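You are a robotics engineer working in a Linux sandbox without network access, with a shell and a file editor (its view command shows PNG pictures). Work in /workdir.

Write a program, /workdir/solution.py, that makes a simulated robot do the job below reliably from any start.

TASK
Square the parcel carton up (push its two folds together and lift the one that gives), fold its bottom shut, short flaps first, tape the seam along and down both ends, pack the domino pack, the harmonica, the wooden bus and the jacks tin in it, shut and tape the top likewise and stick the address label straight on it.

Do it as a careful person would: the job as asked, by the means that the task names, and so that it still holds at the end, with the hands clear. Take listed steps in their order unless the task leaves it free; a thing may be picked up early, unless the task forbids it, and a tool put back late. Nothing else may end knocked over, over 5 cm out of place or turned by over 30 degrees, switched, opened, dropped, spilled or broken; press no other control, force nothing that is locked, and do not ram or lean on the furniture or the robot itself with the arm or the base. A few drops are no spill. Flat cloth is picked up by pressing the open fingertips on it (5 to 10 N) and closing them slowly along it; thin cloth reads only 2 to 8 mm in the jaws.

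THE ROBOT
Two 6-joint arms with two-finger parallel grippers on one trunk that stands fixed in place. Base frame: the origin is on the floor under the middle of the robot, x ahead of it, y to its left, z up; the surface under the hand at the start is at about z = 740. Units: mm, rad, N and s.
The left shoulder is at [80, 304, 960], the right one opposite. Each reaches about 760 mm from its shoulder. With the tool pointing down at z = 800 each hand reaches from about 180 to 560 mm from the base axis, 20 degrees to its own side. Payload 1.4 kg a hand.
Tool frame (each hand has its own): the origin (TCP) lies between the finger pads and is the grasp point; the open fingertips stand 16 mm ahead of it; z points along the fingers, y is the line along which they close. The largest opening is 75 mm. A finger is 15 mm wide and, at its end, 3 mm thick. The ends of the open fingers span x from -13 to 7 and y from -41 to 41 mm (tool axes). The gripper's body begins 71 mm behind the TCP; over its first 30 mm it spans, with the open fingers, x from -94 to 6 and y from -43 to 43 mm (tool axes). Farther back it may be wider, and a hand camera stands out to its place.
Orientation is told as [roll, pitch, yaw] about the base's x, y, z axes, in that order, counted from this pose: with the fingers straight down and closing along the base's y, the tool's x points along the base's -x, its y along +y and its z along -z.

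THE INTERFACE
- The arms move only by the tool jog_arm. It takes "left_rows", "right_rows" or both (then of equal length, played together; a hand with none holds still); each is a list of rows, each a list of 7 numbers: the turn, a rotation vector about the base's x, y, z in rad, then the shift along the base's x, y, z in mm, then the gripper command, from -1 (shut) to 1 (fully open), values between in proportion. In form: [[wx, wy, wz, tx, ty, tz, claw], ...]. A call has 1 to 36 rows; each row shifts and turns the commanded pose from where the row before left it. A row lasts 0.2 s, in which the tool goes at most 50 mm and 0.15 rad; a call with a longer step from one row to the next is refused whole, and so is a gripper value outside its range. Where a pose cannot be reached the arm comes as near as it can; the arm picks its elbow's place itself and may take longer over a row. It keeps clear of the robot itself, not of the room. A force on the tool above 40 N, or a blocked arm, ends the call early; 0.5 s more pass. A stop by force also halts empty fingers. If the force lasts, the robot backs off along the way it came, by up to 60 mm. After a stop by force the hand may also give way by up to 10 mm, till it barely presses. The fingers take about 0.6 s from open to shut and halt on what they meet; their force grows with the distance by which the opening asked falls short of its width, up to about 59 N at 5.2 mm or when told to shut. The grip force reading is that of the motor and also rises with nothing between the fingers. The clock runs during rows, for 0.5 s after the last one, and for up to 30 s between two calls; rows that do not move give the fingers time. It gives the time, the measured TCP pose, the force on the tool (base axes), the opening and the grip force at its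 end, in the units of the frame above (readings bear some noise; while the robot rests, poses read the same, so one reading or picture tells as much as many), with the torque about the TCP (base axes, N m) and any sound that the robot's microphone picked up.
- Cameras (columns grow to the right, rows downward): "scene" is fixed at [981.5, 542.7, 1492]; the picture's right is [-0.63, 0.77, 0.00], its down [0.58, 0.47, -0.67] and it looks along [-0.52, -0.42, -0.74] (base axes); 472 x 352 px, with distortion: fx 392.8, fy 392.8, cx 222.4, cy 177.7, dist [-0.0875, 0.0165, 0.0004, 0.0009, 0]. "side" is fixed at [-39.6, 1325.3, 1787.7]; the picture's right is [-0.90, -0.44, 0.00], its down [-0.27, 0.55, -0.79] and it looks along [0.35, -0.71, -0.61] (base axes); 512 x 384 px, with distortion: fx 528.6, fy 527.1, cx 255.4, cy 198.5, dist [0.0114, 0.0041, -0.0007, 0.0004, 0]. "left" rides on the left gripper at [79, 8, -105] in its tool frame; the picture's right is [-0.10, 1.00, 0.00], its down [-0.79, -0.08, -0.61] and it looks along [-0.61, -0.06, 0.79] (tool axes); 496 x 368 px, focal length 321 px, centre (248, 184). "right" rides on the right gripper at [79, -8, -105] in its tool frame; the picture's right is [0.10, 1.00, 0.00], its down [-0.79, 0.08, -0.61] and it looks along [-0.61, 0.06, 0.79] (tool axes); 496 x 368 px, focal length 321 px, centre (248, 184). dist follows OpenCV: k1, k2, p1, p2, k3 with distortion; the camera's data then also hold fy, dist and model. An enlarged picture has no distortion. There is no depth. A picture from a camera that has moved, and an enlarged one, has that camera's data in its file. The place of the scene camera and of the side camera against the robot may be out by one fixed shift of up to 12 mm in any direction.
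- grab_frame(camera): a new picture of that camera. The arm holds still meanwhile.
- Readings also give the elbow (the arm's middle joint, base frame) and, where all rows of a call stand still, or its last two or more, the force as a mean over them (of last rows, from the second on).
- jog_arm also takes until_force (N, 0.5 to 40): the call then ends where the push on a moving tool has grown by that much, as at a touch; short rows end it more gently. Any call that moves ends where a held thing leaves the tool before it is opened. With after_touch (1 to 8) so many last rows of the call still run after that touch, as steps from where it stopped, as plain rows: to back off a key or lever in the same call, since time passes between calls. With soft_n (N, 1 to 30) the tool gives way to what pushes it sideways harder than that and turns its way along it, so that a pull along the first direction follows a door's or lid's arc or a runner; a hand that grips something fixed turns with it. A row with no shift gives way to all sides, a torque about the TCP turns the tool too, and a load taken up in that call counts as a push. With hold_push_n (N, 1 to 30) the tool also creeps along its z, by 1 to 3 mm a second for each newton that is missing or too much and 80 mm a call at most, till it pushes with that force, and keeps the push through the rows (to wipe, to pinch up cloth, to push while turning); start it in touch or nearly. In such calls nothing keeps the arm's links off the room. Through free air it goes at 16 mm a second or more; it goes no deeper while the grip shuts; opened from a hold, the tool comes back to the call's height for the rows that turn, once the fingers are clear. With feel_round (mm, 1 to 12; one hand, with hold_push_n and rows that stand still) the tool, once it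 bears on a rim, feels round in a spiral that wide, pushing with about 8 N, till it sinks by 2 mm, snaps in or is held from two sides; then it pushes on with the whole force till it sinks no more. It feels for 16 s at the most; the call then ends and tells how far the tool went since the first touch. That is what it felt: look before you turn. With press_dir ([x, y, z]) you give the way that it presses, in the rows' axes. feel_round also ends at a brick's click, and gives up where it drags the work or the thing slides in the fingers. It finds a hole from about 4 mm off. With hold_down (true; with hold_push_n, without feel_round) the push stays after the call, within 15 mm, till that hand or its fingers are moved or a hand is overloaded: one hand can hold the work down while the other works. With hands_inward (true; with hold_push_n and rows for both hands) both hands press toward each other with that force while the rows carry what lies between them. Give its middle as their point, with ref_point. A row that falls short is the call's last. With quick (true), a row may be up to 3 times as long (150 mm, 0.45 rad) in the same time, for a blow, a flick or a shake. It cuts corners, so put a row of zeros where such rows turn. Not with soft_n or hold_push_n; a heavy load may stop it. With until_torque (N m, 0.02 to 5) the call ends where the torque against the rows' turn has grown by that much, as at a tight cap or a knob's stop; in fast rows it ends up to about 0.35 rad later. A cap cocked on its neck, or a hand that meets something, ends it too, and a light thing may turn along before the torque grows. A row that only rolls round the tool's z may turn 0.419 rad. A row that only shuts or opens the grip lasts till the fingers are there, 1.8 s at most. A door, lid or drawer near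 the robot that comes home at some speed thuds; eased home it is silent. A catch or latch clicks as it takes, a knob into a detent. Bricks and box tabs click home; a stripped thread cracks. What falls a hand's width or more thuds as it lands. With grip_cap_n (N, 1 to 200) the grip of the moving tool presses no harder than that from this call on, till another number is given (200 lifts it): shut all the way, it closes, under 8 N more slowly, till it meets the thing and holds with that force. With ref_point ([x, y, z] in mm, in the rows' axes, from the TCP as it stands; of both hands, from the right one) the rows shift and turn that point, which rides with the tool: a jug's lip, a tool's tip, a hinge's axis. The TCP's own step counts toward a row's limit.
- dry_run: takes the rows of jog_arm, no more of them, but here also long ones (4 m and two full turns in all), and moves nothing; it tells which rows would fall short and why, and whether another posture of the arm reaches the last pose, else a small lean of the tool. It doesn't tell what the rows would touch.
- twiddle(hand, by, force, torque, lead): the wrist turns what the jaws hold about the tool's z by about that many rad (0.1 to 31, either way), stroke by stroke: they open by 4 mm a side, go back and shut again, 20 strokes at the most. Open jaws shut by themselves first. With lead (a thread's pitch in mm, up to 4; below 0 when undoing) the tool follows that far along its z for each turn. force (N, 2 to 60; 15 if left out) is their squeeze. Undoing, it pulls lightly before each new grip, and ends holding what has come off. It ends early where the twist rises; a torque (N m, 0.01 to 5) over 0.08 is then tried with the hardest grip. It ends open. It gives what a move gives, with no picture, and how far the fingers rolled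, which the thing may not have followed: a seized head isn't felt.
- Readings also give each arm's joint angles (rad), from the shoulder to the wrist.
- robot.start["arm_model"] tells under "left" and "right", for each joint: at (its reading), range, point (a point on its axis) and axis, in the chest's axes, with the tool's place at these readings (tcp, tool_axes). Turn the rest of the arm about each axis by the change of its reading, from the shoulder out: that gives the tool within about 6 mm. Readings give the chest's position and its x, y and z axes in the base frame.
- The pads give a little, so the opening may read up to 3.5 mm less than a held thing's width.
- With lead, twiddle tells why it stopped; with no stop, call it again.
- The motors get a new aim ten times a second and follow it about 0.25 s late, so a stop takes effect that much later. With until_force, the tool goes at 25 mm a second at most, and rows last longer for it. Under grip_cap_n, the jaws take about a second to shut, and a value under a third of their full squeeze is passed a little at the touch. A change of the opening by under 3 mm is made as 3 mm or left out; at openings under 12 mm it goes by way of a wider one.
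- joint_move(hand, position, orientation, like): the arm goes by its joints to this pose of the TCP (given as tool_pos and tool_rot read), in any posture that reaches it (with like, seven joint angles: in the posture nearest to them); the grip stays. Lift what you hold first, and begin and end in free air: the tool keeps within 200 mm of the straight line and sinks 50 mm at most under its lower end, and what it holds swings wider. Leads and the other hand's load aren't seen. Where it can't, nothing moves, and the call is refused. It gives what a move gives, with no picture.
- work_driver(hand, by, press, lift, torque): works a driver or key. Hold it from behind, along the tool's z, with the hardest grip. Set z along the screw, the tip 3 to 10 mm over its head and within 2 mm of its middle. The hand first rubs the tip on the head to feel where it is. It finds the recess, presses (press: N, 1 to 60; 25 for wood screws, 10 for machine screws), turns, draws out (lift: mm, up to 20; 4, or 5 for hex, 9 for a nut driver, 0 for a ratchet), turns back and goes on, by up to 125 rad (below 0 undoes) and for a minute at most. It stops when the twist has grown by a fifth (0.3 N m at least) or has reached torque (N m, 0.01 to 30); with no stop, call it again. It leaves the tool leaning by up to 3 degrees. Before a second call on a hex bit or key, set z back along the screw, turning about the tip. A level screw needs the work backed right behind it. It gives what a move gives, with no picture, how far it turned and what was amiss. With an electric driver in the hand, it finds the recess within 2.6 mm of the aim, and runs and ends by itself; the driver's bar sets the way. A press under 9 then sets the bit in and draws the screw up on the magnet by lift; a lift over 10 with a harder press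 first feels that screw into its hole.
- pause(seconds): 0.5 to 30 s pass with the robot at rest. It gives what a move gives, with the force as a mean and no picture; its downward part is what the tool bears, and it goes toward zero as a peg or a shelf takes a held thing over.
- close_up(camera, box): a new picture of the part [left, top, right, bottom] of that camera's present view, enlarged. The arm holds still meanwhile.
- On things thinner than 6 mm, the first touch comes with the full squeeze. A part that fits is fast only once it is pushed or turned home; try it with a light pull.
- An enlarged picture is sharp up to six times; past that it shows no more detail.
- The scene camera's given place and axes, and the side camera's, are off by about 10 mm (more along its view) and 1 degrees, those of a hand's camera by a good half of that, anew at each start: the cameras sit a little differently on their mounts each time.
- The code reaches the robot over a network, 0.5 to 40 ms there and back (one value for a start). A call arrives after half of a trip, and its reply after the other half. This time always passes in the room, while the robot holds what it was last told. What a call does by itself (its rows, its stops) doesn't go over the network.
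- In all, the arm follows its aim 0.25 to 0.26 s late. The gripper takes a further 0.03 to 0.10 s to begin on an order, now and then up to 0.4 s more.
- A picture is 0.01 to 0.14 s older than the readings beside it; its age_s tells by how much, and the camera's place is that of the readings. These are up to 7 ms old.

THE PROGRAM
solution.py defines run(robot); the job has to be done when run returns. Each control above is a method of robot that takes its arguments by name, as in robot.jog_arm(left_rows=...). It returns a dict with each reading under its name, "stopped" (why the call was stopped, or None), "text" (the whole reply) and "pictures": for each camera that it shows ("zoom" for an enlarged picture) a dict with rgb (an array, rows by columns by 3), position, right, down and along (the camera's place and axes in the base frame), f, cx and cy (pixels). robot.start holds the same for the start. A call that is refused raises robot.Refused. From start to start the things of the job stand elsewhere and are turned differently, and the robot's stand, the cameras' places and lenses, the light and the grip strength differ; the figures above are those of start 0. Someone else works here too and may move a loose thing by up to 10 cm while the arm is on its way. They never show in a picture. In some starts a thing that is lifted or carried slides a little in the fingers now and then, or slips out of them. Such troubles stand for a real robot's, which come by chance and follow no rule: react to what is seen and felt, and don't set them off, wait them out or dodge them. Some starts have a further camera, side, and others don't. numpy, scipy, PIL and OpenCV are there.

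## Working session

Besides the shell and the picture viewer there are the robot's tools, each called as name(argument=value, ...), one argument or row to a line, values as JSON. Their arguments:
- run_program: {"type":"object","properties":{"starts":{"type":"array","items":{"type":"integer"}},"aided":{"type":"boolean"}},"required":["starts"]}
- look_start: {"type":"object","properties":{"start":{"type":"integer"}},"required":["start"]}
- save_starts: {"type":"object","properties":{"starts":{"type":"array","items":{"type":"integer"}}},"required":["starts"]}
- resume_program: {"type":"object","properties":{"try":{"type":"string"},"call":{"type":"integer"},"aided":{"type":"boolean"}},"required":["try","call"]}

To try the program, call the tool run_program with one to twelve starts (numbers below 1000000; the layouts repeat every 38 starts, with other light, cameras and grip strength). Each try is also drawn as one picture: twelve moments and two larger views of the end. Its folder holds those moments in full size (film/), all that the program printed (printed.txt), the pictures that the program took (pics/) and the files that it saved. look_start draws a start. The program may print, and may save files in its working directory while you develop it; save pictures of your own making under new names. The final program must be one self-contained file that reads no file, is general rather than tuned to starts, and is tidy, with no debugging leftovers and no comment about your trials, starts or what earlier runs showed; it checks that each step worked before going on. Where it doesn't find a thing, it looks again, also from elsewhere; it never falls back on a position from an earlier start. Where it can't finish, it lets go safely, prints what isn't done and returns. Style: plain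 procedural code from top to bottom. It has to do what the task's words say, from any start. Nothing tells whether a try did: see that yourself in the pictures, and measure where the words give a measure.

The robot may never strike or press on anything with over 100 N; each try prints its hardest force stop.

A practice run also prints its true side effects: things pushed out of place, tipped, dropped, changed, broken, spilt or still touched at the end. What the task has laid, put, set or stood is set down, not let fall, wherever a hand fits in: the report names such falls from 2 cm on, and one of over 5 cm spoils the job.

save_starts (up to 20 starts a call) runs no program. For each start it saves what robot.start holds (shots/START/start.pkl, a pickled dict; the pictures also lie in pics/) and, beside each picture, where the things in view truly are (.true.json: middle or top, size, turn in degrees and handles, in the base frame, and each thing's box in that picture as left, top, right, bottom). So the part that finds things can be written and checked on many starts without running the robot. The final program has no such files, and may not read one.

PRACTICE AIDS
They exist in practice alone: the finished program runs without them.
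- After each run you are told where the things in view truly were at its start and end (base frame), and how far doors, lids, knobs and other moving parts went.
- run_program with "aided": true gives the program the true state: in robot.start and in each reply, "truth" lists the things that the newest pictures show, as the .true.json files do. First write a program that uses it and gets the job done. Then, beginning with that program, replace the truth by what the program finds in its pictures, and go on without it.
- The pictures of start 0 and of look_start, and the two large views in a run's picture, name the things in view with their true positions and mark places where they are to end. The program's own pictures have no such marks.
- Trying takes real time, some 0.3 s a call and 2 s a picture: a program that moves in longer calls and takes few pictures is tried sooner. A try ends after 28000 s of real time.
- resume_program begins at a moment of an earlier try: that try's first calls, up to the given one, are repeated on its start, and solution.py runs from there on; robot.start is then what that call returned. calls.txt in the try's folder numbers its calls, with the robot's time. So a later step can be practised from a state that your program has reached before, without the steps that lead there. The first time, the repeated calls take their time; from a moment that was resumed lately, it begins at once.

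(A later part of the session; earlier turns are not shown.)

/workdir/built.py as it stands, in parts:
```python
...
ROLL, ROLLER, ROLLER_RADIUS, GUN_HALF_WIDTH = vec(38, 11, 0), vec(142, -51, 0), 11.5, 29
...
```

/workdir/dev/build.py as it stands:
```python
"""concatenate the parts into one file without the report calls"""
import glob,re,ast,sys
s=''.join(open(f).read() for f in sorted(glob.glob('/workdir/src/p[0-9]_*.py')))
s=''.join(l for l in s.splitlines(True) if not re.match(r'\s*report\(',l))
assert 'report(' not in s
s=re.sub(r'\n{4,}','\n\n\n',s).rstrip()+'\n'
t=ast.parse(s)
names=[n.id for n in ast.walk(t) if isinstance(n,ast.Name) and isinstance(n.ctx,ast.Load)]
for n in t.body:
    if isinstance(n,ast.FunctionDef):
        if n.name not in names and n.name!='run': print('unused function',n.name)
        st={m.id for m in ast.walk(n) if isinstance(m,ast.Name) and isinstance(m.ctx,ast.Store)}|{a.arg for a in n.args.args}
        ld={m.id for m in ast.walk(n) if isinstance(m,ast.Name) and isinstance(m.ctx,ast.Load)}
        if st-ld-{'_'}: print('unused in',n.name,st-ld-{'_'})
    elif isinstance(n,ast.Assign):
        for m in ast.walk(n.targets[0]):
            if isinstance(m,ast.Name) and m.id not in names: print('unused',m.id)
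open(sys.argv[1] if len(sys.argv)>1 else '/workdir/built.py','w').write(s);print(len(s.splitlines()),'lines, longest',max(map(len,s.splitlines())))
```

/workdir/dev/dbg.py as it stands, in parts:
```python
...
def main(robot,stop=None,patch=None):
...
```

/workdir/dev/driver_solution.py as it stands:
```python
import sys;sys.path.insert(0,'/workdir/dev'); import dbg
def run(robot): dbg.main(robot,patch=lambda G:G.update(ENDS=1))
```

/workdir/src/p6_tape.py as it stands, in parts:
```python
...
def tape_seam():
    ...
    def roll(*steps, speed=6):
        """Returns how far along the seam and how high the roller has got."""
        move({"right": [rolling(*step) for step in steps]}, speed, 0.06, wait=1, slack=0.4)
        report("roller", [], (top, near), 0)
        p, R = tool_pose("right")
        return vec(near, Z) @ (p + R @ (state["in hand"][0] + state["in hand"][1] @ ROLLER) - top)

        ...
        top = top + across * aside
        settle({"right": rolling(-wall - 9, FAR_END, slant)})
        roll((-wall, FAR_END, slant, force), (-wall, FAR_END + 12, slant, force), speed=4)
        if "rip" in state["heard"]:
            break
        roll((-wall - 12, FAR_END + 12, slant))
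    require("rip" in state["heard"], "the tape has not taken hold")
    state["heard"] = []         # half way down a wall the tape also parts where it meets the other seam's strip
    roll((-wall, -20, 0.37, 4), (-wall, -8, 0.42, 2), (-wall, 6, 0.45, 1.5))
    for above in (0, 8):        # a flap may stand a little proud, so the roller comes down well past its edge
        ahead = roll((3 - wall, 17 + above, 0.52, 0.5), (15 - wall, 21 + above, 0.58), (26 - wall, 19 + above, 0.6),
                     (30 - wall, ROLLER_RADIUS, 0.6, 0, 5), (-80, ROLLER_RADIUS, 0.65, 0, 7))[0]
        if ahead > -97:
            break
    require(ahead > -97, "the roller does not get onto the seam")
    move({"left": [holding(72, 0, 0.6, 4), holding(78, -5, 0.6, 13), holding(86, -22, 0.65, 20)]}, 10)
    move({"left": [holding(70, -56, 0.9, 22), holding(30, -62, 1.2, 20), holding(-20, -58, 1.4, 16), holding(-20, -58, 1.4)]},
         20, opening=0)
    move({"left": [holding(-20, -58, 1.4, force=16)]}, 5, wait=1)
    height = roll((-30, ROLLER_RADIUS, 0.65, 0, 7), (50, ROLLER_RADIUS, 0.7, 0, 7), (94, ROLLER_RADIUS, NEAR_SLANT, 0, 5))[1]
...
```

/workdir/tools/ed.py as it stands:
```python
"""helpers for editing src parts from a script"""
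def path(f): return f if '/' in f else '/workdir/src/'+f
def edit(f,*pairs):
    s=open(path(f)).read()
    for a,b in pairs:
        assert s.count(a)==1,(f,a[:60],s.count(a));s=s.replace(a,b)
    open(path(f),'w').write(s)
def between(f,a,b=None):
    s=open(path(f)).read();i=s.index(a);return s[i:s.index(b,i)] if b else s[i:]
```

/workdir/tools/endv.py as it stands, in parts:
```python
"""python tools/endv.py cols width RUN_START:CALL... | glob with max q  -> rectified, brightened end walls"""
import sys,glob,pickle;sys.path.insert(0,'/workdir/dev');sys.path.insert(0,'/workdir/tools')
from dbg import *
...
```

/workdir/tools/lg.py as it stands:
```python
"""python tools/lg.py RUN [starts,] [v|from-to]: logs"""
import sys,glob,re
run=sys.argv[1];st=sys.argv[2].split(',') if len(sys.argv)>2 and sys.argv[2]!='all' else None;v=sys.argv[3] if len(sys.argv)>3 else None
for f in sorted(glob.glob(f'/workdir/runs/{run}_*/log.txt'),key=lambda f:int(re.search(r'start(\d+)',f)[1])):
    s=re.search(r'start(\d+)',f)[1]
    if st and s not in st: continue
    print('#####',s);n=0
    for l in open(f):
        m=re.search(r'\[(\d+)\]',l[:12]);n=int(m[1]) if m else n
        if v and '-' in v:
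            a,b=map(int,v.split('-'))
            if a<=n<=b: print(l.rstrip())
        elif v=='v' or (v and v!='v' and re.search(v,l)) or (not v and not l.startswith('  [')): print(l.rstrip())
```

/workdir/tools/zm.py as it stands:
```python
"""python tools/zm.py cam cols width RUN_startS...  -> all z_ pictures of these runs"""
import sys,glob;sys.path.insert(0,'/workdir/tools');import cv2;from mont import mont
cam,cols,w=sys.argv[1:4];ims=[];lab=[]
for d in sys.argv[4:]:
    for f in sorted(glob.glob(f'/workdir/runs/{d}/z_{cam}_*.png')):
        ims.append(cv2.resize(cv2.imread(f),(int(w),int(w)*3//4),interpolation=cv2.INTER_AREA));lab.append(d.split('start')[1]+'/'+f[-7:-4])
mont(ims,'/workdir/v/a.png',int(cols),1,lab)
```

```bash
cd /workdir; python3 tools/lg.py 111 all 147-170 | grep "^ *\[" | cut -c1-150; python3 tools/zm.py scene 1 480 111_start131
```

```text
  [147] r r [ 528.  -67. 1055.] F[-1. -0. -5.] w21.8
  [148] r r [ 515.  -68. 1067.] F[ 4.  1. -5.] w21.8  heard: rip
[148] roller q0.00 along -125.3 side 0.2 up -30.2 psi 0.33 roll 0.01 yaw 0.20
  [149] r r [ 507.  -73. 1081.] F[ 3.  1. -6.] w21.8
[149] roller q0.00 along -123.3 side 3.5 up -14.9 psi 0.37 roll 0.02 yaw 0.12
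  [150] r r [ 493.  -78. 1103.] F[-2.  0. -4.] w21.8
[150] roller q0.00 along -122.8 side -1.3 up 9.2 psi 0.44 roll -0.00 yaw 0.00
  [151] r r [ 447.  -87. 1107.] F[ 3.  1. -2.] w21.8
[151] roller q0.00 along -103.8 side -1.6 up 22.7 psi 0.60 roll -0.00 yaw -0.01
  [152] r r [ 440.  -88. 1097.] F[ 2. -0.  5.] w21.8  heard: rip
[152] roller q0.00 along -95.3 side -1.9 up 12.9 psi 0.59 roll -0.00 yaw -0.01
  [153] r r [ 418.  -93. 1092.] F[2. 0. 5.] w21.8
[153] roller q0.00 along -82.4 side 0.1 up 11.6 psi 0.65 roll 0.00 yaw -0.01
  [154] r r [ 389.  -97. 1092.] F[2. 0. 5.] w21.8  heard: rip
[154] roller q0.00 along -53.6 side -0.5 up 12.1 psi 0.65 roll 0.01 yaw -0.01
```

View /workdir/v/a.png

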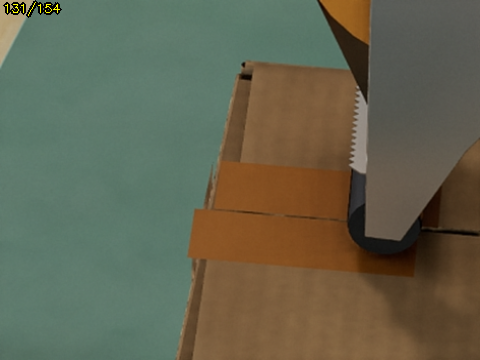

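```bash
cd /workdir; cat > /tmp/e.py <<'EOF'
import sys;sys.path.insert(0,'/workdir/tools')
from ed import *
edit('p6_tape.py',
("roll((-wall, -20, 0.37, 4), (-wall, -8, 0.42, 2)","roll((-wall, -16, 0.38, 5.5), (-wall, -9, 0.42, 2)"),
("(26 - wall, 19 + above, 0.6),","(23 - wall, 19 + above, 0.6),"),
("(30 - wall, ROLLER_RADIUS, 0.6, 0, 5)","(26 - wall, ROLLER_RADIUS, 0.6, 0, 5)"))
EOF
python3 /tmp/e.py; cat > solution.py <<'EOF'
import sys;sys.path.insert(0,'/workdir/dev'); import dbg, warnings
warnings.simplefilter('ignore')
def run(robot): dbg.main(robot)
EOF
cp solution.py dev/driver_solution.py; python3 dev/build.py /workdir/built.py; python3 -c "import ast;ast.parse(open('/workdir/built.py').read())"
```

```text
2229 lines, longest 135
```

run_program(
  starts=[136,137,138,139,140,141,142,143,144,145,146,147],
  aided=true,
)

```text
start 136: the program ran to its end; ended at 1222 s after 412 calls; force stops 0; side effects: none; picture: runs/112_start136/film.png
truly, at the start (base frame, mm): parcel carton middle [460.0, 65.0, 751.0], turned -90.0 degrees; domino pack middle [376.0, 414.0, 763.0], turned -35.0 degrees; parcel carton inside top [420.0, 65.0, 827.0], turned -90.0 degrees; harmonica middle [307.0, 260.0, 759.0], turned -98.0 degrees; wooden bus middle [394.0, -460.0, 761.0], turned -79.0 degrees; jacks tin middle [419.0, 270.0, 763.0], turned -80.0 degrees; address label middle [527.0, 300.0, 824.0], turned -90.0 degrees; parcel carton back bottom flap middle [376.0, -85.0, 760.0], turned to 0.0 degrees (shut 90.0, open 0.0); parcel carton front bottom flap middle [376.0, 65.0, 751.0], turned to 0.0 degrees (shut 90.0, open 0.0); parcel carton back wall middle [460.0, -85.0, 760.0], turned to 178.0 degrees (shut 90.0, open 0.0);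 parcel carton left bottom flap middle [380.0, 100.0, 757.0], turned to 0.0 degrees (shut 90.0, open 0.0); packing board middle [460.0, -10.0, 744.0], turned -90.0 degrees; teal painting shirt middle [431.0, 579.0, 772.0], its own corners (two of the hem, then the upper outer ends) [[346.0, 565.0, 742.0], [423.0, 583.0, 741.0], [479.0, 481.0, 741.0], [374.0, 653.0, 741.0]], the middle of its top edge [521.0, 552.0, 742.0], 20% lying open; parcel carton left wall middle [460.0, 100.0, 757.0], turned to 2.0 degrees (shut 90.0, open 0.0); parcel carton back top flap middle [544.0, -85.0, 760.0], turned to 0.0 degrees (shut 90.0, open 0.0); red tape gun middle [444.0, -311.0, 778.0], turned 2.0 degrees
truly, at the end (base frame, mm): parcel carton middle [454.0, -31.0, 796.0], turned 18.0 degrees; domino pack middle [482.0, -103.0, 770.0], turned 21.0 degrees; parcel carton inside top [477.0, -104.0, 757.0], turned 18.0 degrees; harmonica middle [491.0, -145.0, 766.0], turned -161.0 degrees; wooden bus middle [464.0, -61.0, 767.0], turned 23.0 degrees; jacks tin middle [484.0, -102.0, 798.0], turned 62.0 degrees; address label middle [476.0, -73.0, 844.0], turned -75.0 degrees; red tape gun middle [450.0, -310.0, 778.0], turned 2.0 degrees; parcel carton left top flap middle [409.0, -124.0, 836.0], turned to 93.1 degrees (shut 90.0, open 0.0); parcel carton left wall middle [374.0, -137.0, 796.0], turned to 87.5 degrees (shut 90.0, open 0.0); teal painting shirt middle [431.0, 579.0, 772.0], its own corners (two of the hem, then the upper outer ends) [[346.0, 565.0, 742.0], [423.0, 583.0, 741.0], [479.0, 481.0, 741.0], [374.0, 653.0, 741.0]], the middle of its top edge [521.0, 552.0, 742.0], 20% lying open; parcel carton back top flap middle [495.0, -139.0, 842.0], turned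 to 90.3 degrees (shut 90.0, open 0.0); label feeder middle [561.0, 300.0, 786.0], turned -90.0 degrees; parcel carton back wall middle [506.0, -175.0, 796.0], turned to 92.5 degrees (shut 90.0, open 0.0); parcel carton front top flap middle [465.0, -67.0, 842.0], turned to 90.4 degrees (shut 90.0, open 0.0); parcel carton left bottom flap middle [409.0, -124.0, 754.0], turned to 89.7 degrees (shut 90.0, open 0.0)
truly, parts that move: parcel carton back bottom flap turns from 90 (shut) to 0 (open) degrees: 0 at the start, -7.9 to 90.4 on the way, 90 at the end; parcel carton front bottom flap turns from 90 (shut) to 0 (open) degrees: 0 at the start, -0.8 to 90.4 on the way, 90 at the end; parcel carton back wall turns from 90 (shut) to 0 (open) degrees: 178 at the start, 47.3 to 178 on the way, 92.5 at the end; parcel carton left bottom flap turns from 90 (shut) to 0 (open) degrees: 0 at the start, -1.5 to 156.6 on the way, 89.7 at the end; parcel carton left wall turns from 90 (shut) to 0 (open) degrees: 2 at the start, 2 to 132.7 on the way, 87.5 at the end; parcel carton back top flap turns from 90 (shut) to 0 (open) degrees: 0 at the start, -0.2 to 90.4 on the way, 90.3 at the end; parcel carton left top flap turns from 90 (shut) to 0 (open) degrees: 0 at the start, 0 to 155.9 on the way, 93.1 at the end; parcel carton right wall turns from 90 (shut) to 0 (open) degrees: 2 at the start, 2 to 132.7 on the way, 87.5 at the end
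[409] The label lies 2 degrees off the seam's line.

start 137: the program ran to its end; ended at 1237 s after 425 calls; force stops 0; side effects: none; picture: runs/112_start137/film.png
truly, at the start (base frame, mm): parcel carton middle [455.0, -45.0, 751.0], turned -90.0 degrees; domino pack middle [390.0, 280.0, 763.0], turned -2.0 degrees; parcel carton inside top [415.0, -45.0, 827.0], turned -90.0 degrees; harmonica middle [277.0, 7.0, 759.0], turned 70.0 degrees; wooden bus middle [451.0, -561.0, 764.0], turned 123.0 degrees; jacks tin middle [501.0, 306.0, 763.0], turned -54.0 degrees; address label middle [523.0, 190.0, 824.0], turned -90.0 degrees; parcel carton back bottom flap middle [371.0, -195.0, 760.0], turned to 0.0 degrees (shut 90.0, open 0.0); parcel carton left bottom flap middle [375.0, -10.0, 757.0], turned to 0.0 degrees (shut 90.0, open 0.0); parcel carton front bottom flap middle [371.0, -45.0, 751.0], turned to 0.0 degrees (shut 90.0, open 0.0); parcel carton back wall middle [455.0, -195.0, 760.0], turned to 178.0 degrees (shut 90.0, open 0.0); parcel carton left wall middle [455.0, -10.0, 757.0], turned to 2.0 degrees (shut 90.0, open 0.0); packing board middle [455.0, -120.0, 744.0], turned -90.0 degrees; label feeder middle [556.0, 190.0, 786.0], turned -90.0 degrees; parcel carton left top flap middle [535.0, -10.0, 757.0], turned to 0.0 degrees (shut 90.0, open 0.0); parcel carton back top flap middle [539.0, -195.0, 760.0], turned to 0.0 degrees (shut 90.0, open 0.0)
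truly, at the end (base frame, mm): parcel carton middle [429.0, -29.0, 796.0], turned 22.0 degrees; domino pack middle [464.0, -101.0, 770.0], turned 23.0 degrees; parcel carton inside top [458.0, -100.0, 757.0], turned 22.0 degrees; harmonica middle [482.0, -143.0, 766.0], turned 22.0 degrees; wooden bus middle [444.0, -59.0, 767.0], turned -156.0 degrees; jacks tin middle [468.0, -103.0, 798.0], turned -93.0 degrees; address label middle [452.0, -75.0, 844.0], turned -68.0 degrees; red tape gun middle [445.0, -425.0, 778.0], turned 2.0 degrees; teal painting shirt middle [431.0, 479.0, 772.0], its own corners (two of the hem, then the upper outer ends) [[346.0, 465.0, 742.0], [423.0, 483.0, 741.0], [479.0, 381.0, 741.0], [374.0, 553.0, 741.0]], the middle of its top edge [521.0, 452.0, 742.0], 20% lying open; parcel carton left top flap middle [393.0, -125.0, 837.0], turned to 91.3 degrees (shut 90.0, open 0.0); parcel carton left wall middle [358.0, -141.0, 796.0], turned to 87.4 degrees (shut 90.0, open 0.0); parcel carton back top flap middle [479.0, -133.0, 842.0], turned to 90.1 degrees (shut 90.0, open 0.0); parcel carton back wall middle [494.0, -168.0, 796.0], turned to 92.6 degrees (shut 90.0, open 0.0); parcel carton front top flap middle [444.0, -64.0, 842.0], turned to 90.3 degrees (shut 90.0, open 0.0); parcel carton left bottom flap middle [393.0, -125.0, 754.0], turned to 89.7 degrees (shut 90.0, open 0.0); label feeder middle [556.0, 190.0, 786.0], turned -90.0 degrees
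truly, parts that move: parcel carton back bottom flap turns from 90 (shut) to 0 (open) degrees: 0 at the start, -4.5 to 90.5 on the way, 90 at the end; parcel carton left bottom flap turns from 90 (shut) to 0 (open) degrees: 0 at the start, -0.9 to 156.5 on the way, 89.7 at the end; parcel carton front bottom flap turns from 90 (shut) to 0 (open) degrees: 0 at the start, -0.9 to 90.4 on the way, 90 at the end; parcel carton back wall turns from 90 (shut) to 0 (open) degrees: 178 at the start, 50 to 178 on the way, 92.6 at the end; parcel carton left wall turns from 90 (shut) to 0 (open) degrees: 2 at the start, 2 to 130 on the way, 87.4 at the end; parcel carton left top flap turns from 90 (shut) to 0 (open) degrees: 0 at the start, 0 to 153 on the way, 91.3 at the end; parcel carton back top flap turns from 90 (shut) to 0 (open) degrees: 0 at the start, -2.4 to 90.4 on the way, 90.1 at the end; parcel carton right top flap turns from 90 (shut) to 0 (open) degrees: -0 at the start, -0 to 156.2 on the way, 93.3 at the end
[423] The label lies 1 degrees off the seam's line.

start 138: the program ran to its end; ended at 1316 s after 449 calls; force stops 0; side effects: none; picture: runs/112_start138/film.png
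truly, at the start (base frame, mm): parcel carton middle [427.0, -9.0, 751.0], turned -77.0 degrees; domino pack middle [298.0, 303.0, 763.0], turned -80.0 degrees; parcel carton inside top [389.0, -18.0, 827.0], turned -77.0 degrees; harmonica middle [337.0, 169.0, 759.0], turned 116.0 degrees; wooden bus middle [582.0, -494.0, 764.0], turned -82.0 degrees; jacks tin middle [494.0, 372.0, 763.0], turned 34.0 degrees; address label middle [523.0, 240.0, 824.0], turned -90.0 degrees; parcel carton left bottom flap middle [341.0, 7.0, 757.0], turned to 0.0 degrees (shut 90.0, open 0.0); parcel carton front bottom flap middle [345.0, -28.0, 751.0], turned to 0.0 degrees (shut 90.0, open 0.0); parcel carton left wall middle [419.0, 25.0, 757.0], turned to 2.0 degrees (shut 90.0, open 0.0); parcel carton back bottom flap middle [380.0, -174.0, 760.0], turned to 0.0 degrees (shut 90.0, open 0.0); parcel carton left top flap middle [497.0, 43.0, 757.0], turned to 0.0 degrees (shut 90.0, open 0.0); packing board middle [455.0, -70.0, 744.0], turned -90.0 degrees; parcel carton back wall middle [461.0, -155.0, 760.0], turned to 178.0 degrees (shut 90.0, open 0.0); label feeder middle [556.0, 240.0, 786.0], turned -90.0 degrees; parcel carton front top flap middle [509.0, 10.0, 751.0], turned to 0.0 degrees (shut 90.0, open 0.0)
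truly, at the end (base frame, mm): parcel carton middle [431.0, -39.0, 796.0], turned 17.0 degrees; domino pack middle [460.0, -116.0, 770.0], turned -164.0 degrees; parcel carton inside top [453.0, -112.0, 757.0], turned 17.0 degrees; harmonica middle [471.0, -156.0, 766.0], turned -163.0 degrees; wooden bus middle [448.0, -71.0, 769.0], turned 16.0 degrees; jacks tin middle [461.0, -112.0, 798.0], turned 12.0 degrees; address label middle [452.0, -90.0, 844.0], turned -74.0 degrees; red tape gun middle [451.0, -371.0, 778.0], turned 1.0 degrees; teal painting shirt middle [431.0, 529.0, 772.0], its own corners (two of the hem, then the upper outer ends) [[346.0, 515.0, 742.0], [423.0, 533.0, 741.0], [479.0, 431.0, 741.0], [374.0, 603.0, 741.0]], the middle of its top edge [521.0, 502.0, 742.0], 20% lying open; parcel carton left top flap middle [385.0, -131.0, 836.0], turned to 93.0 degrees (shut 90.0, open 0.0); parcel carton back top flap middle [470.0, -147.0, 842.0], turned to 90.3 degrees (shut 90.0, open 0.0); parcel carton left wall middle [349.0, -143.0, 796.0], turned to 87.4 degrees (shut 90.0, open 0.0); parcel carton back wall middle [481.0, -184.0, 796.0], turned to 92.6 degrees (shut 90.0, open 0.0); label feeder middle [556.0, 240.0, 786.0], turned -90.0 degrees; parcel carton front top flap middle [442.0, -75.0, 842.0], turned to 90.4 degrees (shut 90.0, open 0.0); parcel carton left bottom flap middle [385.0, -131.0, 754.0], turned to 89.7 degrees (shut 90.0, open 0.0)
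truly, parts that move: parcel carton left bottom flap turns from 90 (shut) to 0 (open) degrees: 0 at the start, 0 to 156.3 on the way, 89.7 at the end; parcel carton front bottom flap turns from 90 (shut) to 0 (open) degrees: 0 at the start, -0.8 to 90.4 on the way, 90 at the end; parcel carton left wall turns from 90 (shut) to 0 (open) degrees: 2 at the start, 2 to 131.5 on the way, 87.4 at the end; parcel carton back bottom flap turns from 90 (shut) to 0 (open) degrees: 0 at the start, -5.2 to 90.4 on the way, 90 at the end; parcel carton left top flap turns from 90 (shut) to 0 (open) degrees: 0 at the start, 0 to 155.5 on the way, 93 at the end; parcel carton back wall turns from 90 (shut) to 0 (open) degrees: 178 at the start, 48.5 to 178 on the way, 92.6 at the end; parcel carton front top flap turns from 90 (shut) to 0 (open) degrees: 0 at the start, 0 to 90.4 on the way, 90.4 at the end; parcel carton back top flap turns from 90 (shut) to 0 (open) degrees: 0 at the start, -1.5 to 90.4 on the way, 90.3 at the end
[446] The label lies 1 degrees off the seam's line.

start 139: the program ran to its end; ended at 1235 s after 419 calls; force stops 0; side effects: none; picture: runs/112_start139/film.png
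truly, at the start (base frame, mm): parcel carton middle [452.0, 62.0, 751.0], turned -90.0 degrees; domino pack middle [368.0, 393.0, 763.0], turned 63.0 degrees; parcel carton inside top [412.0, 62.0, 827.0], turned -90.0 degrees; harmonica middle [310.0, 254.0, 759.0], turned 152.0 degrees; wooden bus middle [538.0, -451.0, 764.0], turned -47.0 degrees; jacks tin middle [439.0, 243.0, 763.0], turned -168.0 degrees; address label middle [520.0, 297.0, 824.0], turned -90.0 degrees; parcel carton back bottom flap middle [368.0, -88.0, 760.0], turned to 0.0 degrees (shut 90.0, open 0.0); parcel carton front bottom flap middle [368.0, 62.0, 751.0], turned to 0.0 degrees (shut 90.0, open 0.0); teal painting shirt middle [431.0, 579.0, 772.0], its own corners (two of the hem, then the upper outer ends) [[346.0, 565.0, 742.0], [423.0, 583.0, 741.0], [479.0, 481.0, 741.0], [374.0, 653.0, 741.0]], the middle of its top edge [521.0, 552.0, 742.0], 20% lying open; parcel carton left bottom flap middle [372.0, 97.0, 757.0], turned to 0.0 degrees (shut 90.0, open 0.0); parcel carton back wall middle [452.0, -88.0, 760.0], turned to 178.0 degrees (shut 90.0, open 0.0); packing board middle [452.0, -13.0, 744.0], turned -90.0 degrees; parcel carton left wall middle [452.0, 97.0, 757.0], turned to 2.0 degrees (shut 90.0, open 0.0); parcel carton back top flap middle [536.0, -88.0, 760.0], turned to 0.0 degrees (shut 90.0, open 0.0); parcel carton front top flap middle [536.0, 62.0, 751.0], turned to 0.0 degrees (shut 90.0, open 0.0)
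truly, at the end (base frame, mm): parcel carton middle [429.0, -23.0, 796.0], turned 19.0 degrees; domino pack middle [462.0, -96.0, 770.0], turned 20.0 degrees; parcel carton inside top [454.0, -96.0, 757.0], turned 19.0 degrees; harmonica middle [475.0, -137.0, 766.0], turned -163.0 degrees; wooden bus middle [444.0, -50.0, 767.0], turned 26.0 degrees; jacks tin middle [459.0, -95.0, 798.0], turned -24.0 degrees; address label middle [451.0, -65.0, 844.0], turned -72.0 degrees; red tape gun middle [436.0, -315.0, 778.0], turned 1.0 degrees; parcel carton left top flap middle [387.0, -117.0, 836.0], turned to 93.1 degrees (shut 90.0, open 0.0); parcel carton back top flap middle [473.0, -130.0, 842.0], turned to 90.3 degrees (shut 90.0, open 0.0); teal painting shirt middle [431.0, 579.0, 772.0], its own corners (two of the hem, then the upper outer ends) [[346.0, 565.0, 742.0], [423.0, 583.0, 741.0], [479.0, 481.0, 741.0], [374.0, 653.0, 741.0]], the middle of its top edge [521.0, 552.0, 742.0], 20% lying open; parcel carton left wall middle [351.0, -131.0, 796.0], turned to 87.4 degrees (shut 90.0, open 0.0); label feeder middle [553.0, 297.0, 786.0], turned -90.0 degrees; parcel carton back wall middle [485.0, -166.0, 796.0], turned to 92.6 degrees (shut 90.0, open 0.0); parcel carton front top flap middle [442.0, -59.0, 842.0], turned to 90.4 degrees (shut 90.0, open 0.0); parcel carton left bottom flap middle [387.0, -117.0, 754.0], turned to 89.7 degrees (shut 90.0, open 0.0)
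truly, parts that move: parcel carton back bottom flap turns from 90 (shut) to 0 (open) degrees: 0 at the start, -4.6 to 90.4 on the way, 90 at the end; parcel carton front bottom flap turns from 90 (shut) to 0 (open) degrees: 0 at the start, -0.5 to 90.4 on the way, 90 at the end; parcel carton left bottom flap turns from 90 (shut) to 0 (open) degrees: 0 at the start, -3 to 155.7 on the way, 89.7 at the end; parcel carton back wall turns from 90 (shut) to 0 (open) degrees: 178 at the start, 48.4 to 178 on the way, 92.6 at the end; parcel carton left wall turns from 90 (shut) to 0 (open) degrees: 2 at the start, 2 to 131.6 on the way, 87.4 at the end; parcel carton back top flap turns from 90 (shut) to 0 (open) degrees: 0 at the start, -0.5 to 90.4 on the way, 90.3 at the end; parcel carton front top flap turns from 90 (shut) to 0 (open) degrees: 0 at the start, -0.3 to 90.4 on the way, 90.4 at the end; parcel carton left top flap turns from 90 (shut) to 0 (open) degrees: 0 at the start, 0 to 156.2 on the way, 93.1 at the end
[417] The label lies 1 degrees off the seam's line.

start 140: the program ran to its end; ended at 1308 s after 438 calls; force stops 0; side effects: none; picture: runs/112_start140/film.png
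truly, at the start (base frame, mm): parcel carton middle [456.0, 55.0, 751.0], turned -90.0 degrees; domino pack middle [311.0, 345.0, 763.0], turned 1.0 degrees; parcel carton inside top [416.0, 55.0, 827.0], turned -90.0 degrees; harmonica middle [316.0, 226.0, 759.0], turned 12.0 degrees; wooden bus middle [557.0, -460.0, 764.0], turned -61.0 degrees; jacks tin middle [416.0, 260.0, 763.0], turned -80.0 degrees; address label middle [524.0, 290.0, 824.0], turned -90.0 degrees; parcel carton back bottom flap middle [372.0, -95.0, 760.0], turned to 0.0 degrees (shut 90.0, open 0.0); parcel carton front bottom flap middle [372.0, 55.0, 751.0], turned to 0.0 degrees (shut 90.0, open 0.0); parcel carton left bottom flap middle [376.0, 90.0, 757.0], turned to 0.0 degrees (shut 90.0, open 0.0); label feeder middle [557.0, 290.0, 786.0], turned -90.0 degrees; parcel carton back wall middle [456.0, -95.0, 760.0], turned to 178.0 degrees (shut 90.0, open 0.0); parcel carton left wall middle [456.0, 90.0, 757.0], turned to 2.0 degrees (shut 90.0, open 0.0); packing board middle [456.0, -20.0, 744.0], turned -90.0 degrees; parcel carton left top flap middle [536.0, 90.0, 757.0], turned to 0.0 degrees (shut 90.0, open 0.0); parcel carton back top flap middle [540.0, -95.0, 760.0], turned to 0.0 degrees (shut 90.0, open 0.0)
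truly, at the end (base frame, mm): parcel carton middle [440.0, -22.0, 796.0], turned 21.0 degrees; domino pack middle [468.0, -96.0, 770.0], turned 22.0 degrees; harmonica middle [486.0, -137.0, 766.0], turned 22.0 degrees; wooden bus middle [452.0, -51.0, 767.0], turned 22.0 degrees; jacks tin middle [474.0, -97.0, 798.0], turned 49.0 degrees; address label middle [465.0, -68.0, 844.0], turned -71.0 degrees; red tape gun middle [439.0, -324.0, 778.0], turned -1.0 degrees; parcel carton left top flap middle [400.0, -118.0, 836.0], turned to 92.7 degrees (shut 90.0, open 0.0); parcel carton left wall middle [365.0, -133.0, 796.0], turned to 87.5 degrees (shut 90.0, open 0.0); teal painting shirt middle [431.0, 579.0, 772.0], its own corners (two of the hem, then the upper outer ends) [[346.0, 565.0, 742.0], [423.0, 583.0, 741.0], [479.0, 481.0, 741.0], [374.0, 653.0, 741.0]], the middle of its top edge [521.0, 552.0, 742.0], 20% lying open; parcel carton back top flap middle [486.0, -128.0, 842.0], turned to 90.3 degrees (shut 90.0, open 0.0); label feeder middle [557.0, 291.0, 786.0], turned -90.0 degrees; parcel carton back wall middle [500.0, -164.0, 796.0], turned to 92.5 degrees (shut 90.0, open 0.0); parcel carton front top flap middle [453.0, -58.0, 842.0], turned to 90.4 degrees (shut 90.0, open 0.0); parcel carton left bottom flap middle [400.0, -118.0, 754.0], turned to 89.7 degrees (shut 90.0, open 0.0); parcel carton back bottom flap middle [486.0, -128.0, 751.0], turned to 90.0 degrees (shut 90.0, open 0.0)
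truly, parts that move: parcel carton back bottom flap turns from 90 (shut) to 0 (open) degrees: 0 at the start, -5.5 to 90.4 on the way, 90 at the end; parcel carton front bottom flap turns from 90 (shut) to 0 (open) degrees: 0 at the start, -0.6 to 90.4 on the way, 90 at the end; parcel carton left bottom flap turns from 90 (shut) to 0 (open) degrees: 0 at the start, -0.7 to 155.3 on the way, 89.7 at the end; parcel carton back wall turns from 90 (shut) to 0 (open) degrees: 178 at the start, 48.7 to 178 on the way, 92.5 at the end; parcel carton left wall turns from 90 (shut) to 0 (open) degrees: 2 at the start, 2 to 131.3 on the way, 87.5 at the end; parcel carton left top flap turns from 90 (shut) to 0 (open) degrees: 0 at the start, 0 to 155.2 on the way, 92.7 at the end; parcel carton back top flap turns from 90 (shut) to 0 (open) degrees: 0 at the start, -2.1 to 90.4 on the way, 90.3 at the end; parcel carton right wall turns from 90 (shut) to 0 (open) degrees: 2 at the start, 2 to 131.3 on the way, 87.5 at the end
[136] Could not tape the bottom: stopped in row 5 (right hand): the held thing left the tool; the commanded pose is now the measured one
[137] The gun has slipped from the fingers.
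[436] The label lies 1 degrees off the seam's line.

start 141: the program ran to its end; ended at 1329 s after 449 calls; force stops 0; side effects: none; picture: runs/112_start141/film.png
truly, at the start (base frame, mm): parcel carton middle [496.0, -32.0, 751.0], turned -90.0 degrees; domino pack middle [340.0, 324.0, 763.0], turned -143.0 degrees; parcel carton inside top [457.0, -32.0, 827.0], turned -90.0 degrees; harmonica middle [399.0, 144.0, 759.0], turned 1.0 degrees; wooden bus middle [622.0, -538.0, 764.0], turned -141.0 degrees; jacks tin middle [485.0, 231.0, 763.0], turned 20.0 degrees; address label middle [566.0, 202.0, 824.0], turned -90.0 degrees; parcel carton front bottom flap middle [412.0, -32.0, 751.0], turned to 0.0 degrees (shut 90.0, open 0.0); parcel carton left bottom flap middle [417.0, 4.0, 757.0], turned to 0.0 degrees (shut 90.0, open 0.0); parcel carton back bottom flap middle [411.0, -181.0, 760.0], turned to 0.0 degrees (shut 90.0, open 0.0); teal painting shirt middle [481.0, 479.0, 772.0], its own corners (two of the hem, then the upper outer ends) [[396.0, 465.0, 742.0], [473.0, 483.0, 741.0], [529.0, 381.0, 741.0], [424.0, 553.0, 741.0]], the middle of its top edge [571.0, 452.0, 742.0], 20% lying open; parcel carton left wall middle [497.0, 3.0, 757.0], turned to 2.0 degrees (shut 90.0, open 0.0); packing board middle [496.0, -107.0, 744.0], turned -90.0 degrees; parcel carton back wall middle [495.0, -182.0, 760.0], turned to 178.0 degrees (shut 90.0, open 0.0); parcel carton left top flap middle [576.0, 2.0, 757.0], turned to 0.0 degrees (shut 90.0, open 0.0); parcel carton front top flap middle [580.0, -33.0, 751.0], turned to 0.0 degrees (shut 90.0, open 0.0)
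truly, at the end (base frame, mm): parcel carton middle [426.0, -35.0, 796.0], turned 18.0 degrees; domino pack middle [458.0, -105.0, 770.0], turned -161.0 degrees; parcel carton inside top [450.0, -108.0, 757.0], turned 18.0 degrees; harmonica middle [471.0, -151.0, 766.0], turned 18.0 degrees; wooden bus middle [441.0, -63.0, 769.0], turned 24.0 degrees; jacks tin middle [462.0, -107.0, 798.0], turned 52.0 degrees; address label middle [449.0, -81.0, 844.0], turned -74.0 degrees; red tape gun middle [479.0, -409.0, 778.0], turned 0.0 degrees; teal painting shirt middle [481.0, 479.0, 772.0], its own corners (two of the hem, then the upper outer ends) [[396.0, 465.0, 742.0], [473.0, 483.0, 741.0], [529.0, 381.0, 741.0], [424.0, 553.0, 741.0]], the middle of its top edge [571.0, 452.0, 742.0], 20% lying open; parcel carton left top flap middle [382.0, -128.0, 836.0], turned to 92.7 degrees (shut 90.0, open 0.0); parcel carton back top flap middle [468.0, -143.0, 842.0], turned to 90.3 degrees (shut 90.0, open 0.0); parcel carton left wall middle [346.0, -142.0, 796.0], turned to 87.4 degrees (shut 90.0, open 0.0); parcel carton back wall middle [479.0, -179.0, 796.0], turned to 92.6 degrees (shut 90.0, open 0.0); parcel carton front top flap middle [438.0, -71.0, 842.0], turned to 90.4 degrees (shut 90.0, open 0.0); parcel carton left bottom flap middle [382.0, -128.0, 754.0], turned to 89.7 degrees (shut 90.0, open 0.0); parcel carton back bottom flap middle [468.0, -143.0, 751.0], turned to 90.0 degrees (shut 90.0, open 0.0)
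truly, parts that move: parcel carton front bottom flap turns from 90 (shut) to 0 (open) degrees: 0 at the start, -0.7 to 90.4 on the way, 90 at the end; parcel carton left bottom flap turns from 90 (shut) to 0 (open) degrees: 0 at the start, -0.3 to 156.7 on the way, 89.7 at the end; parcel carton back bottom flap turns from 90 (shut) to 0 (open) degrees: 0 at the start, -5.1 to 90.4 on the way, 90 at the end; parcel carton left wall turns from 90 (shut) to 0 (open) degrees: 2 at the start, 2 to 130.4 on the way, 87.4 at the end; parcel carton back wall turns from 90 (shut) to 0 (open) degrees: 178 at the start, 49.6 to 178 on the way, 92.6 at the end; parcel carton left top flap turns from 90 (shut) to 0 (open) degrees: 0 at the start, 0 to 155.3 on the way, 92.7 at the end; parcel carton front top flap turns from 90 (shut) to 0 (open) degrees: 0 at the start, -0.3 to 90.4 on the way, 90.4 at the end; parcel carton back top flap turns from 90 (shut) to 0 (open) degrees: 0 at the start, -0.3 to 90.4 on the way, 90.3 at the end
[447] The label lies 1 degrees off the seam's line.

start 142: the program ran to its end; ended at 1219 s after 411 calls; force stops 0; side effects: none; picture: runs/112_start142/film.png
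truly, at the start (base frame, mm): domino pack middle [365.0, 387.0, 763.0], turned 179.0 degrees; parcel carton inside top [465.0, 55.0, 827.0], turned -90.0 degrees; harmonica middle [434.0, 256.0, 759.0], turned 135.0 degrees; wooden bus middle [454.0, -448.0, 764.0], turned 56.0 degrees; jacks tin middle [532.0, 405.0, 763.0], turned 100.0 degrees; address label middle [573.0, 290.0, 824.0], turned -90.0 degrees; parcel carton back bottom flap middle [421.0, -95.0, 760.0], turned to 0.0 degrees (shut 90.0, open 0.0); parcel carton right bottom flap middle [425.0, -130.0, 753.0], turned to -0.0 degrees (shut 90.0, open 0.0); parcel carton front bottom flap middle [421.0, 55.0, 751.0], turned to 0.0 degrees (shut 90.0, open 0.0); parcel carton left bottom flap middle [425.0, 90.0, 757.0], turned to 0.0 degrees (shut 90.0, open 0.0); parcel carton back wall middle [505.0, -95.0, 760.0], turned to 178.0 degrees (shut 90.0, open 0.0); packing board middle [505.0, -20.0, 744.0], turned -90.0 degrees; label feeder middle [606.0, 290.0, 786.0], turned -90.0 degrees; parcel carton left wall middle [505.0, 90.0, 757.0], turned to 2.0 degrees (shut 90.0, open 0.0); parcel carton back top flap middle [589.0, -95.0, 760.0], turned to 0.0 degrees (shut 90.0, open 0.0); red tape gun middle [489.0, -321.0, 778.0], turned 2.0 degrees
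truly, at the end (base frame, mm): parcel carton middle [447.0, -36.0, 796.0], turned 16.0 degrees; domino pack middle [476.0, -109.0, 770.0], turned -163.0 degrees; parcel carton inside top [469.0, -109.0, 757.0], turned 16.0 degrees; harmonica middle [490.0, -154.0, 766.0], turned -163.0 degrees; wooden bus middle [461.0, -64.0, 767.0], turned 18.0 degrees; jacks tin middle [479.0, -107.0, 798.0], turned 64.0 degrees; address label middle [471.0, -84.0, 844.0], turned -74.0 degrees; red tape gun middle [487.0, -321.0, 778.0], turned 0.0 degrees; parcel carton left top flap middle [401.0, -128.0, 836.0], turned to 93.5 degrees (shut 90.0, open 0.0); parcel carton back top flap middle [486.0, -144.0, 842.0], turned to 90.3 degrees (shut 90.0, open 0.0); parcel carton left wall middle [365.0, -140.0, 796.0], turned to 87.4 degrees (shut 90.0, open 0.0); parcel carton back wall middle [497.0, -181.0, 796.0], turned to 92.6 degrees (shut 90.0, open 0.0); teal painting shirt middle [481.0, 579.0, 772.0], its own corners (two of the hem, then the upper outer ends) [[396.0, 565.0, 742.0], [473.0, 583.0, 741.0], [529.0, 481.0, 741.0], [424.0, 653.0, 741.0]], the middle of its top edge [571.0, 552.0, 742.0], 20% lying open; label feeder middle [606.0, 290.0, 786.0], turned -90.0 degrees; parcel carton front top flap middle [458.0, -72.0, 842.0], turned to 90.4 degrees (shut 90.0, open 0.0); parcel carton left bottom flap middle [401.0, -128.0, 754.0], turned to 89.7 degrees (shut 90.0, open 0.0)
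truly, parts that move: parcel carton back bottom flap turns from 90 (shut) to 0 (open) degrees: 0 at the start, -4.7 to 90.4 on the way, 90 at the end; parcel carton right bottom flap turns from 90 (shut) to 0 (open) degrees: -0 at the start, -0.2 to 154.3 on the way, 89.9 at the end; parcel carton front bottom flap turns from 90 (shut) to 0 (open) degrees: 0 at the start, -0.7 to 90.4 on the way, 90 at the end; parcel carton left bottom flap turns from 90 (shut) to 0 (open) degrees: 0 at the start, -1.4 to 154.5 on the way, 89.7 at the end; parcel carton back wall turns from 90 (shut) to 0 (open) degrees: 178 at the start, 49.5 to 178 on the way, 92.6 at the end; parcel carton left wall turns from 90 (shut) to 0 (open) degrees: 2 at the start, 2 to 130.5 on the way, 87.4 at the end; parcel carton back top flap turns from 90 (shut) to 0 (open) degrees: 0 at the start, -1.7 to 90.4 on the way, 90.3 at the end; parcel carton left top flap turns from 90 (shut) to 0 (open) degrees: 0 at the start, 0 to 156.6 on the way, 93.5 at the end
[409] The label lies 0 degrees off the seam's line.

start 143: the program ran to its end; ended at 1316 s after 447 calls; force stops 0; side effects: none; picture: runs/112_start143/film.png
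truly, at the start (base frame, mm): parcel carton middle [401.0, 2.0, 751.0], turned -90.0 degrees; domino pack middle [280.0, 343.0, 763.0], turned 138.0 degrees; parcel carton inside top [362.0, 2.0, 827.0], turned -90.0 degrees; harmonica middle [276.0, 143.0, 759.0], turned 8.0 degrees; wooden bus middle [451.0, -513.0, 764.0], turned -1.0 degrees; jacks tin middle [397.0, 240.0, 763.0], turned -90.0 degrees; address label middle [470.0, 237.0, 824.0], turned -90.0 degrees; parcel carton back bottom flap middle [317.0, -148.0, 760.0], turned to 0.0 degrees (shut 90.0, open 0.0); parcel carton right bottom flap middle [321.0, -183.0, 753.0], turned to -0.0 degrees (shut 90.0, open 0.0); parcel carton back wall middle [401.0, -148.0, 760.0], turned to 178.0 degrees (shut 90.0, open 0.0); parcel carton front bottom flap middle [318.0, 2.0, 751.0], turned to 0.0 degrees (shut 90.0, open 0.0); packing board middle [401.0, -73.0, 744.0], turned -90.0 degrees; parcel carton right wall middle [401.0, -183.0, 753.0], turned to 2.0 degrees (shut 90.0, open 0.0); parcel carton left bottom flap middle [322.0, 37.0, 757.0], turned to 0.0 degrees (shut 90.0, open 0.0); parcel carton left wall middle [402.0, 37.0, 757.0], turned to 2.0 degrees (shut 90.0, open 0.0); parcel carton back top flap middle [485.0, -148.0, 760.0], turned to 0.0 degrees (shut 90.0, open 0.0)
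truly, at the end (base frame, mm): parcel carton middle [432.0, -32.0, 796.0], turned 18.0 degrees; domino pack middle [461.0, -108.0, 770.0], turned -162.0 degrees; parcel carton inside top [455.0, -105.0, 757.0], turned 18.0 degrees; harmonica middle [477.0, -147.0, 766.0], turned 18.0 degrees; wooden bus middle [446.0, -65.0, 767.0], turned 18.0 degrees; jacks tin middle [464.0, -104.0, 798.0], turned -76.0 degrees; address label middle [455.0, -77.0, 844.0], turned -73.0 degrees; red tape gun middle [386.0, -378.0, 778.0], turned 0.0 degrees; teal painting shirt middle [381.0, 529.0, 772.0], its own corners (two of the hem, then the upper outer ends) [[296.0, 515.0, 742.0], [373.0, 533.0, 741.0], [429.0, 431.0, 741.0], [324.0, 603.0, 741.0]], the middle of its top edge [471.0, 502.0, 742.0], 20% lying open; parcel carton left top flap middle [388.0, -125.0, 836.0], turned to 93.1 degrees (shut 90.0, open 0.0); label feeder middle [503.0, 237.0, 786.0], turned -90.0 degrees; parcel carton back top flap middle [473.0, -140.0, 842.0], turned to 90.3 degrees (shut 90.0, open 0.0); parcel carton left wall middle [352.0, -138.0, 796.0], turned to 87.4 degrees (shut 90.0, open 0.0); parcel carton back wall middle [485.0, -176.0, 796.0], turned to 92.6 degrees (shut 90.0, open 0.0); parcel carton front top flap middle [444.0, -68.0, 842.0], turned to 90.4 degrees (shut 90.0, open 0.0); parcel carton left bottom flap middle [388.0, -125.0, 754.0], turned to 89.7 degrees (shut 90.0, open 0.0)
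truly, parts that move: parcel carton back bottom flap turns from 90 (shut) to 0 (open) degrees: 0 at the start, -5.7 to 90.4 on the way, 90 at the end; parcel carton right bottom flap turns from 90 (shut) to 0 (open) degrees: -0 at the start, -0.2 to 153.8 on the way, 89.7 at the end; parcel carton back wall turns from 90 (shut) to 0 (open) degrees: 178 at the start, 48.8 to 178 on the way, 92.6 at the end; parcel carton front bottom flap turns from 90 (shut) to 0 (open) degrees: 0 at the start, -0.6 to 90.4 on the way, 90 at the end; parcel carton right wall turns from 90 (shut) to 0 (open) degrees: 2 at the start, 2 to 131.2 on the way, 87.4 at the end; parcel carton left bottom flap turns from 90 (shut) to 0 (open) degrees: 0 at the start, -0.9 to 156.5 on the way, 89.7 at the end; parcel carton left wall turns from 90 (shut) to 0 (open) degrees: 2 at the start, 2 to 131.2 on the way, 87.4 at the end; parcel carton back top flap turns from 90 (shut) to 0 (open) degrees: 0 at the start, -0.9 to 90.4 on the way, 90.3 at the end
[445] The label lies 1 degrees off the seam's line.

start 144: the program ran to its end; ended at 1215 s after 408 calls; force stops 0; side effects: none; picture: runs/112_start144/film.png
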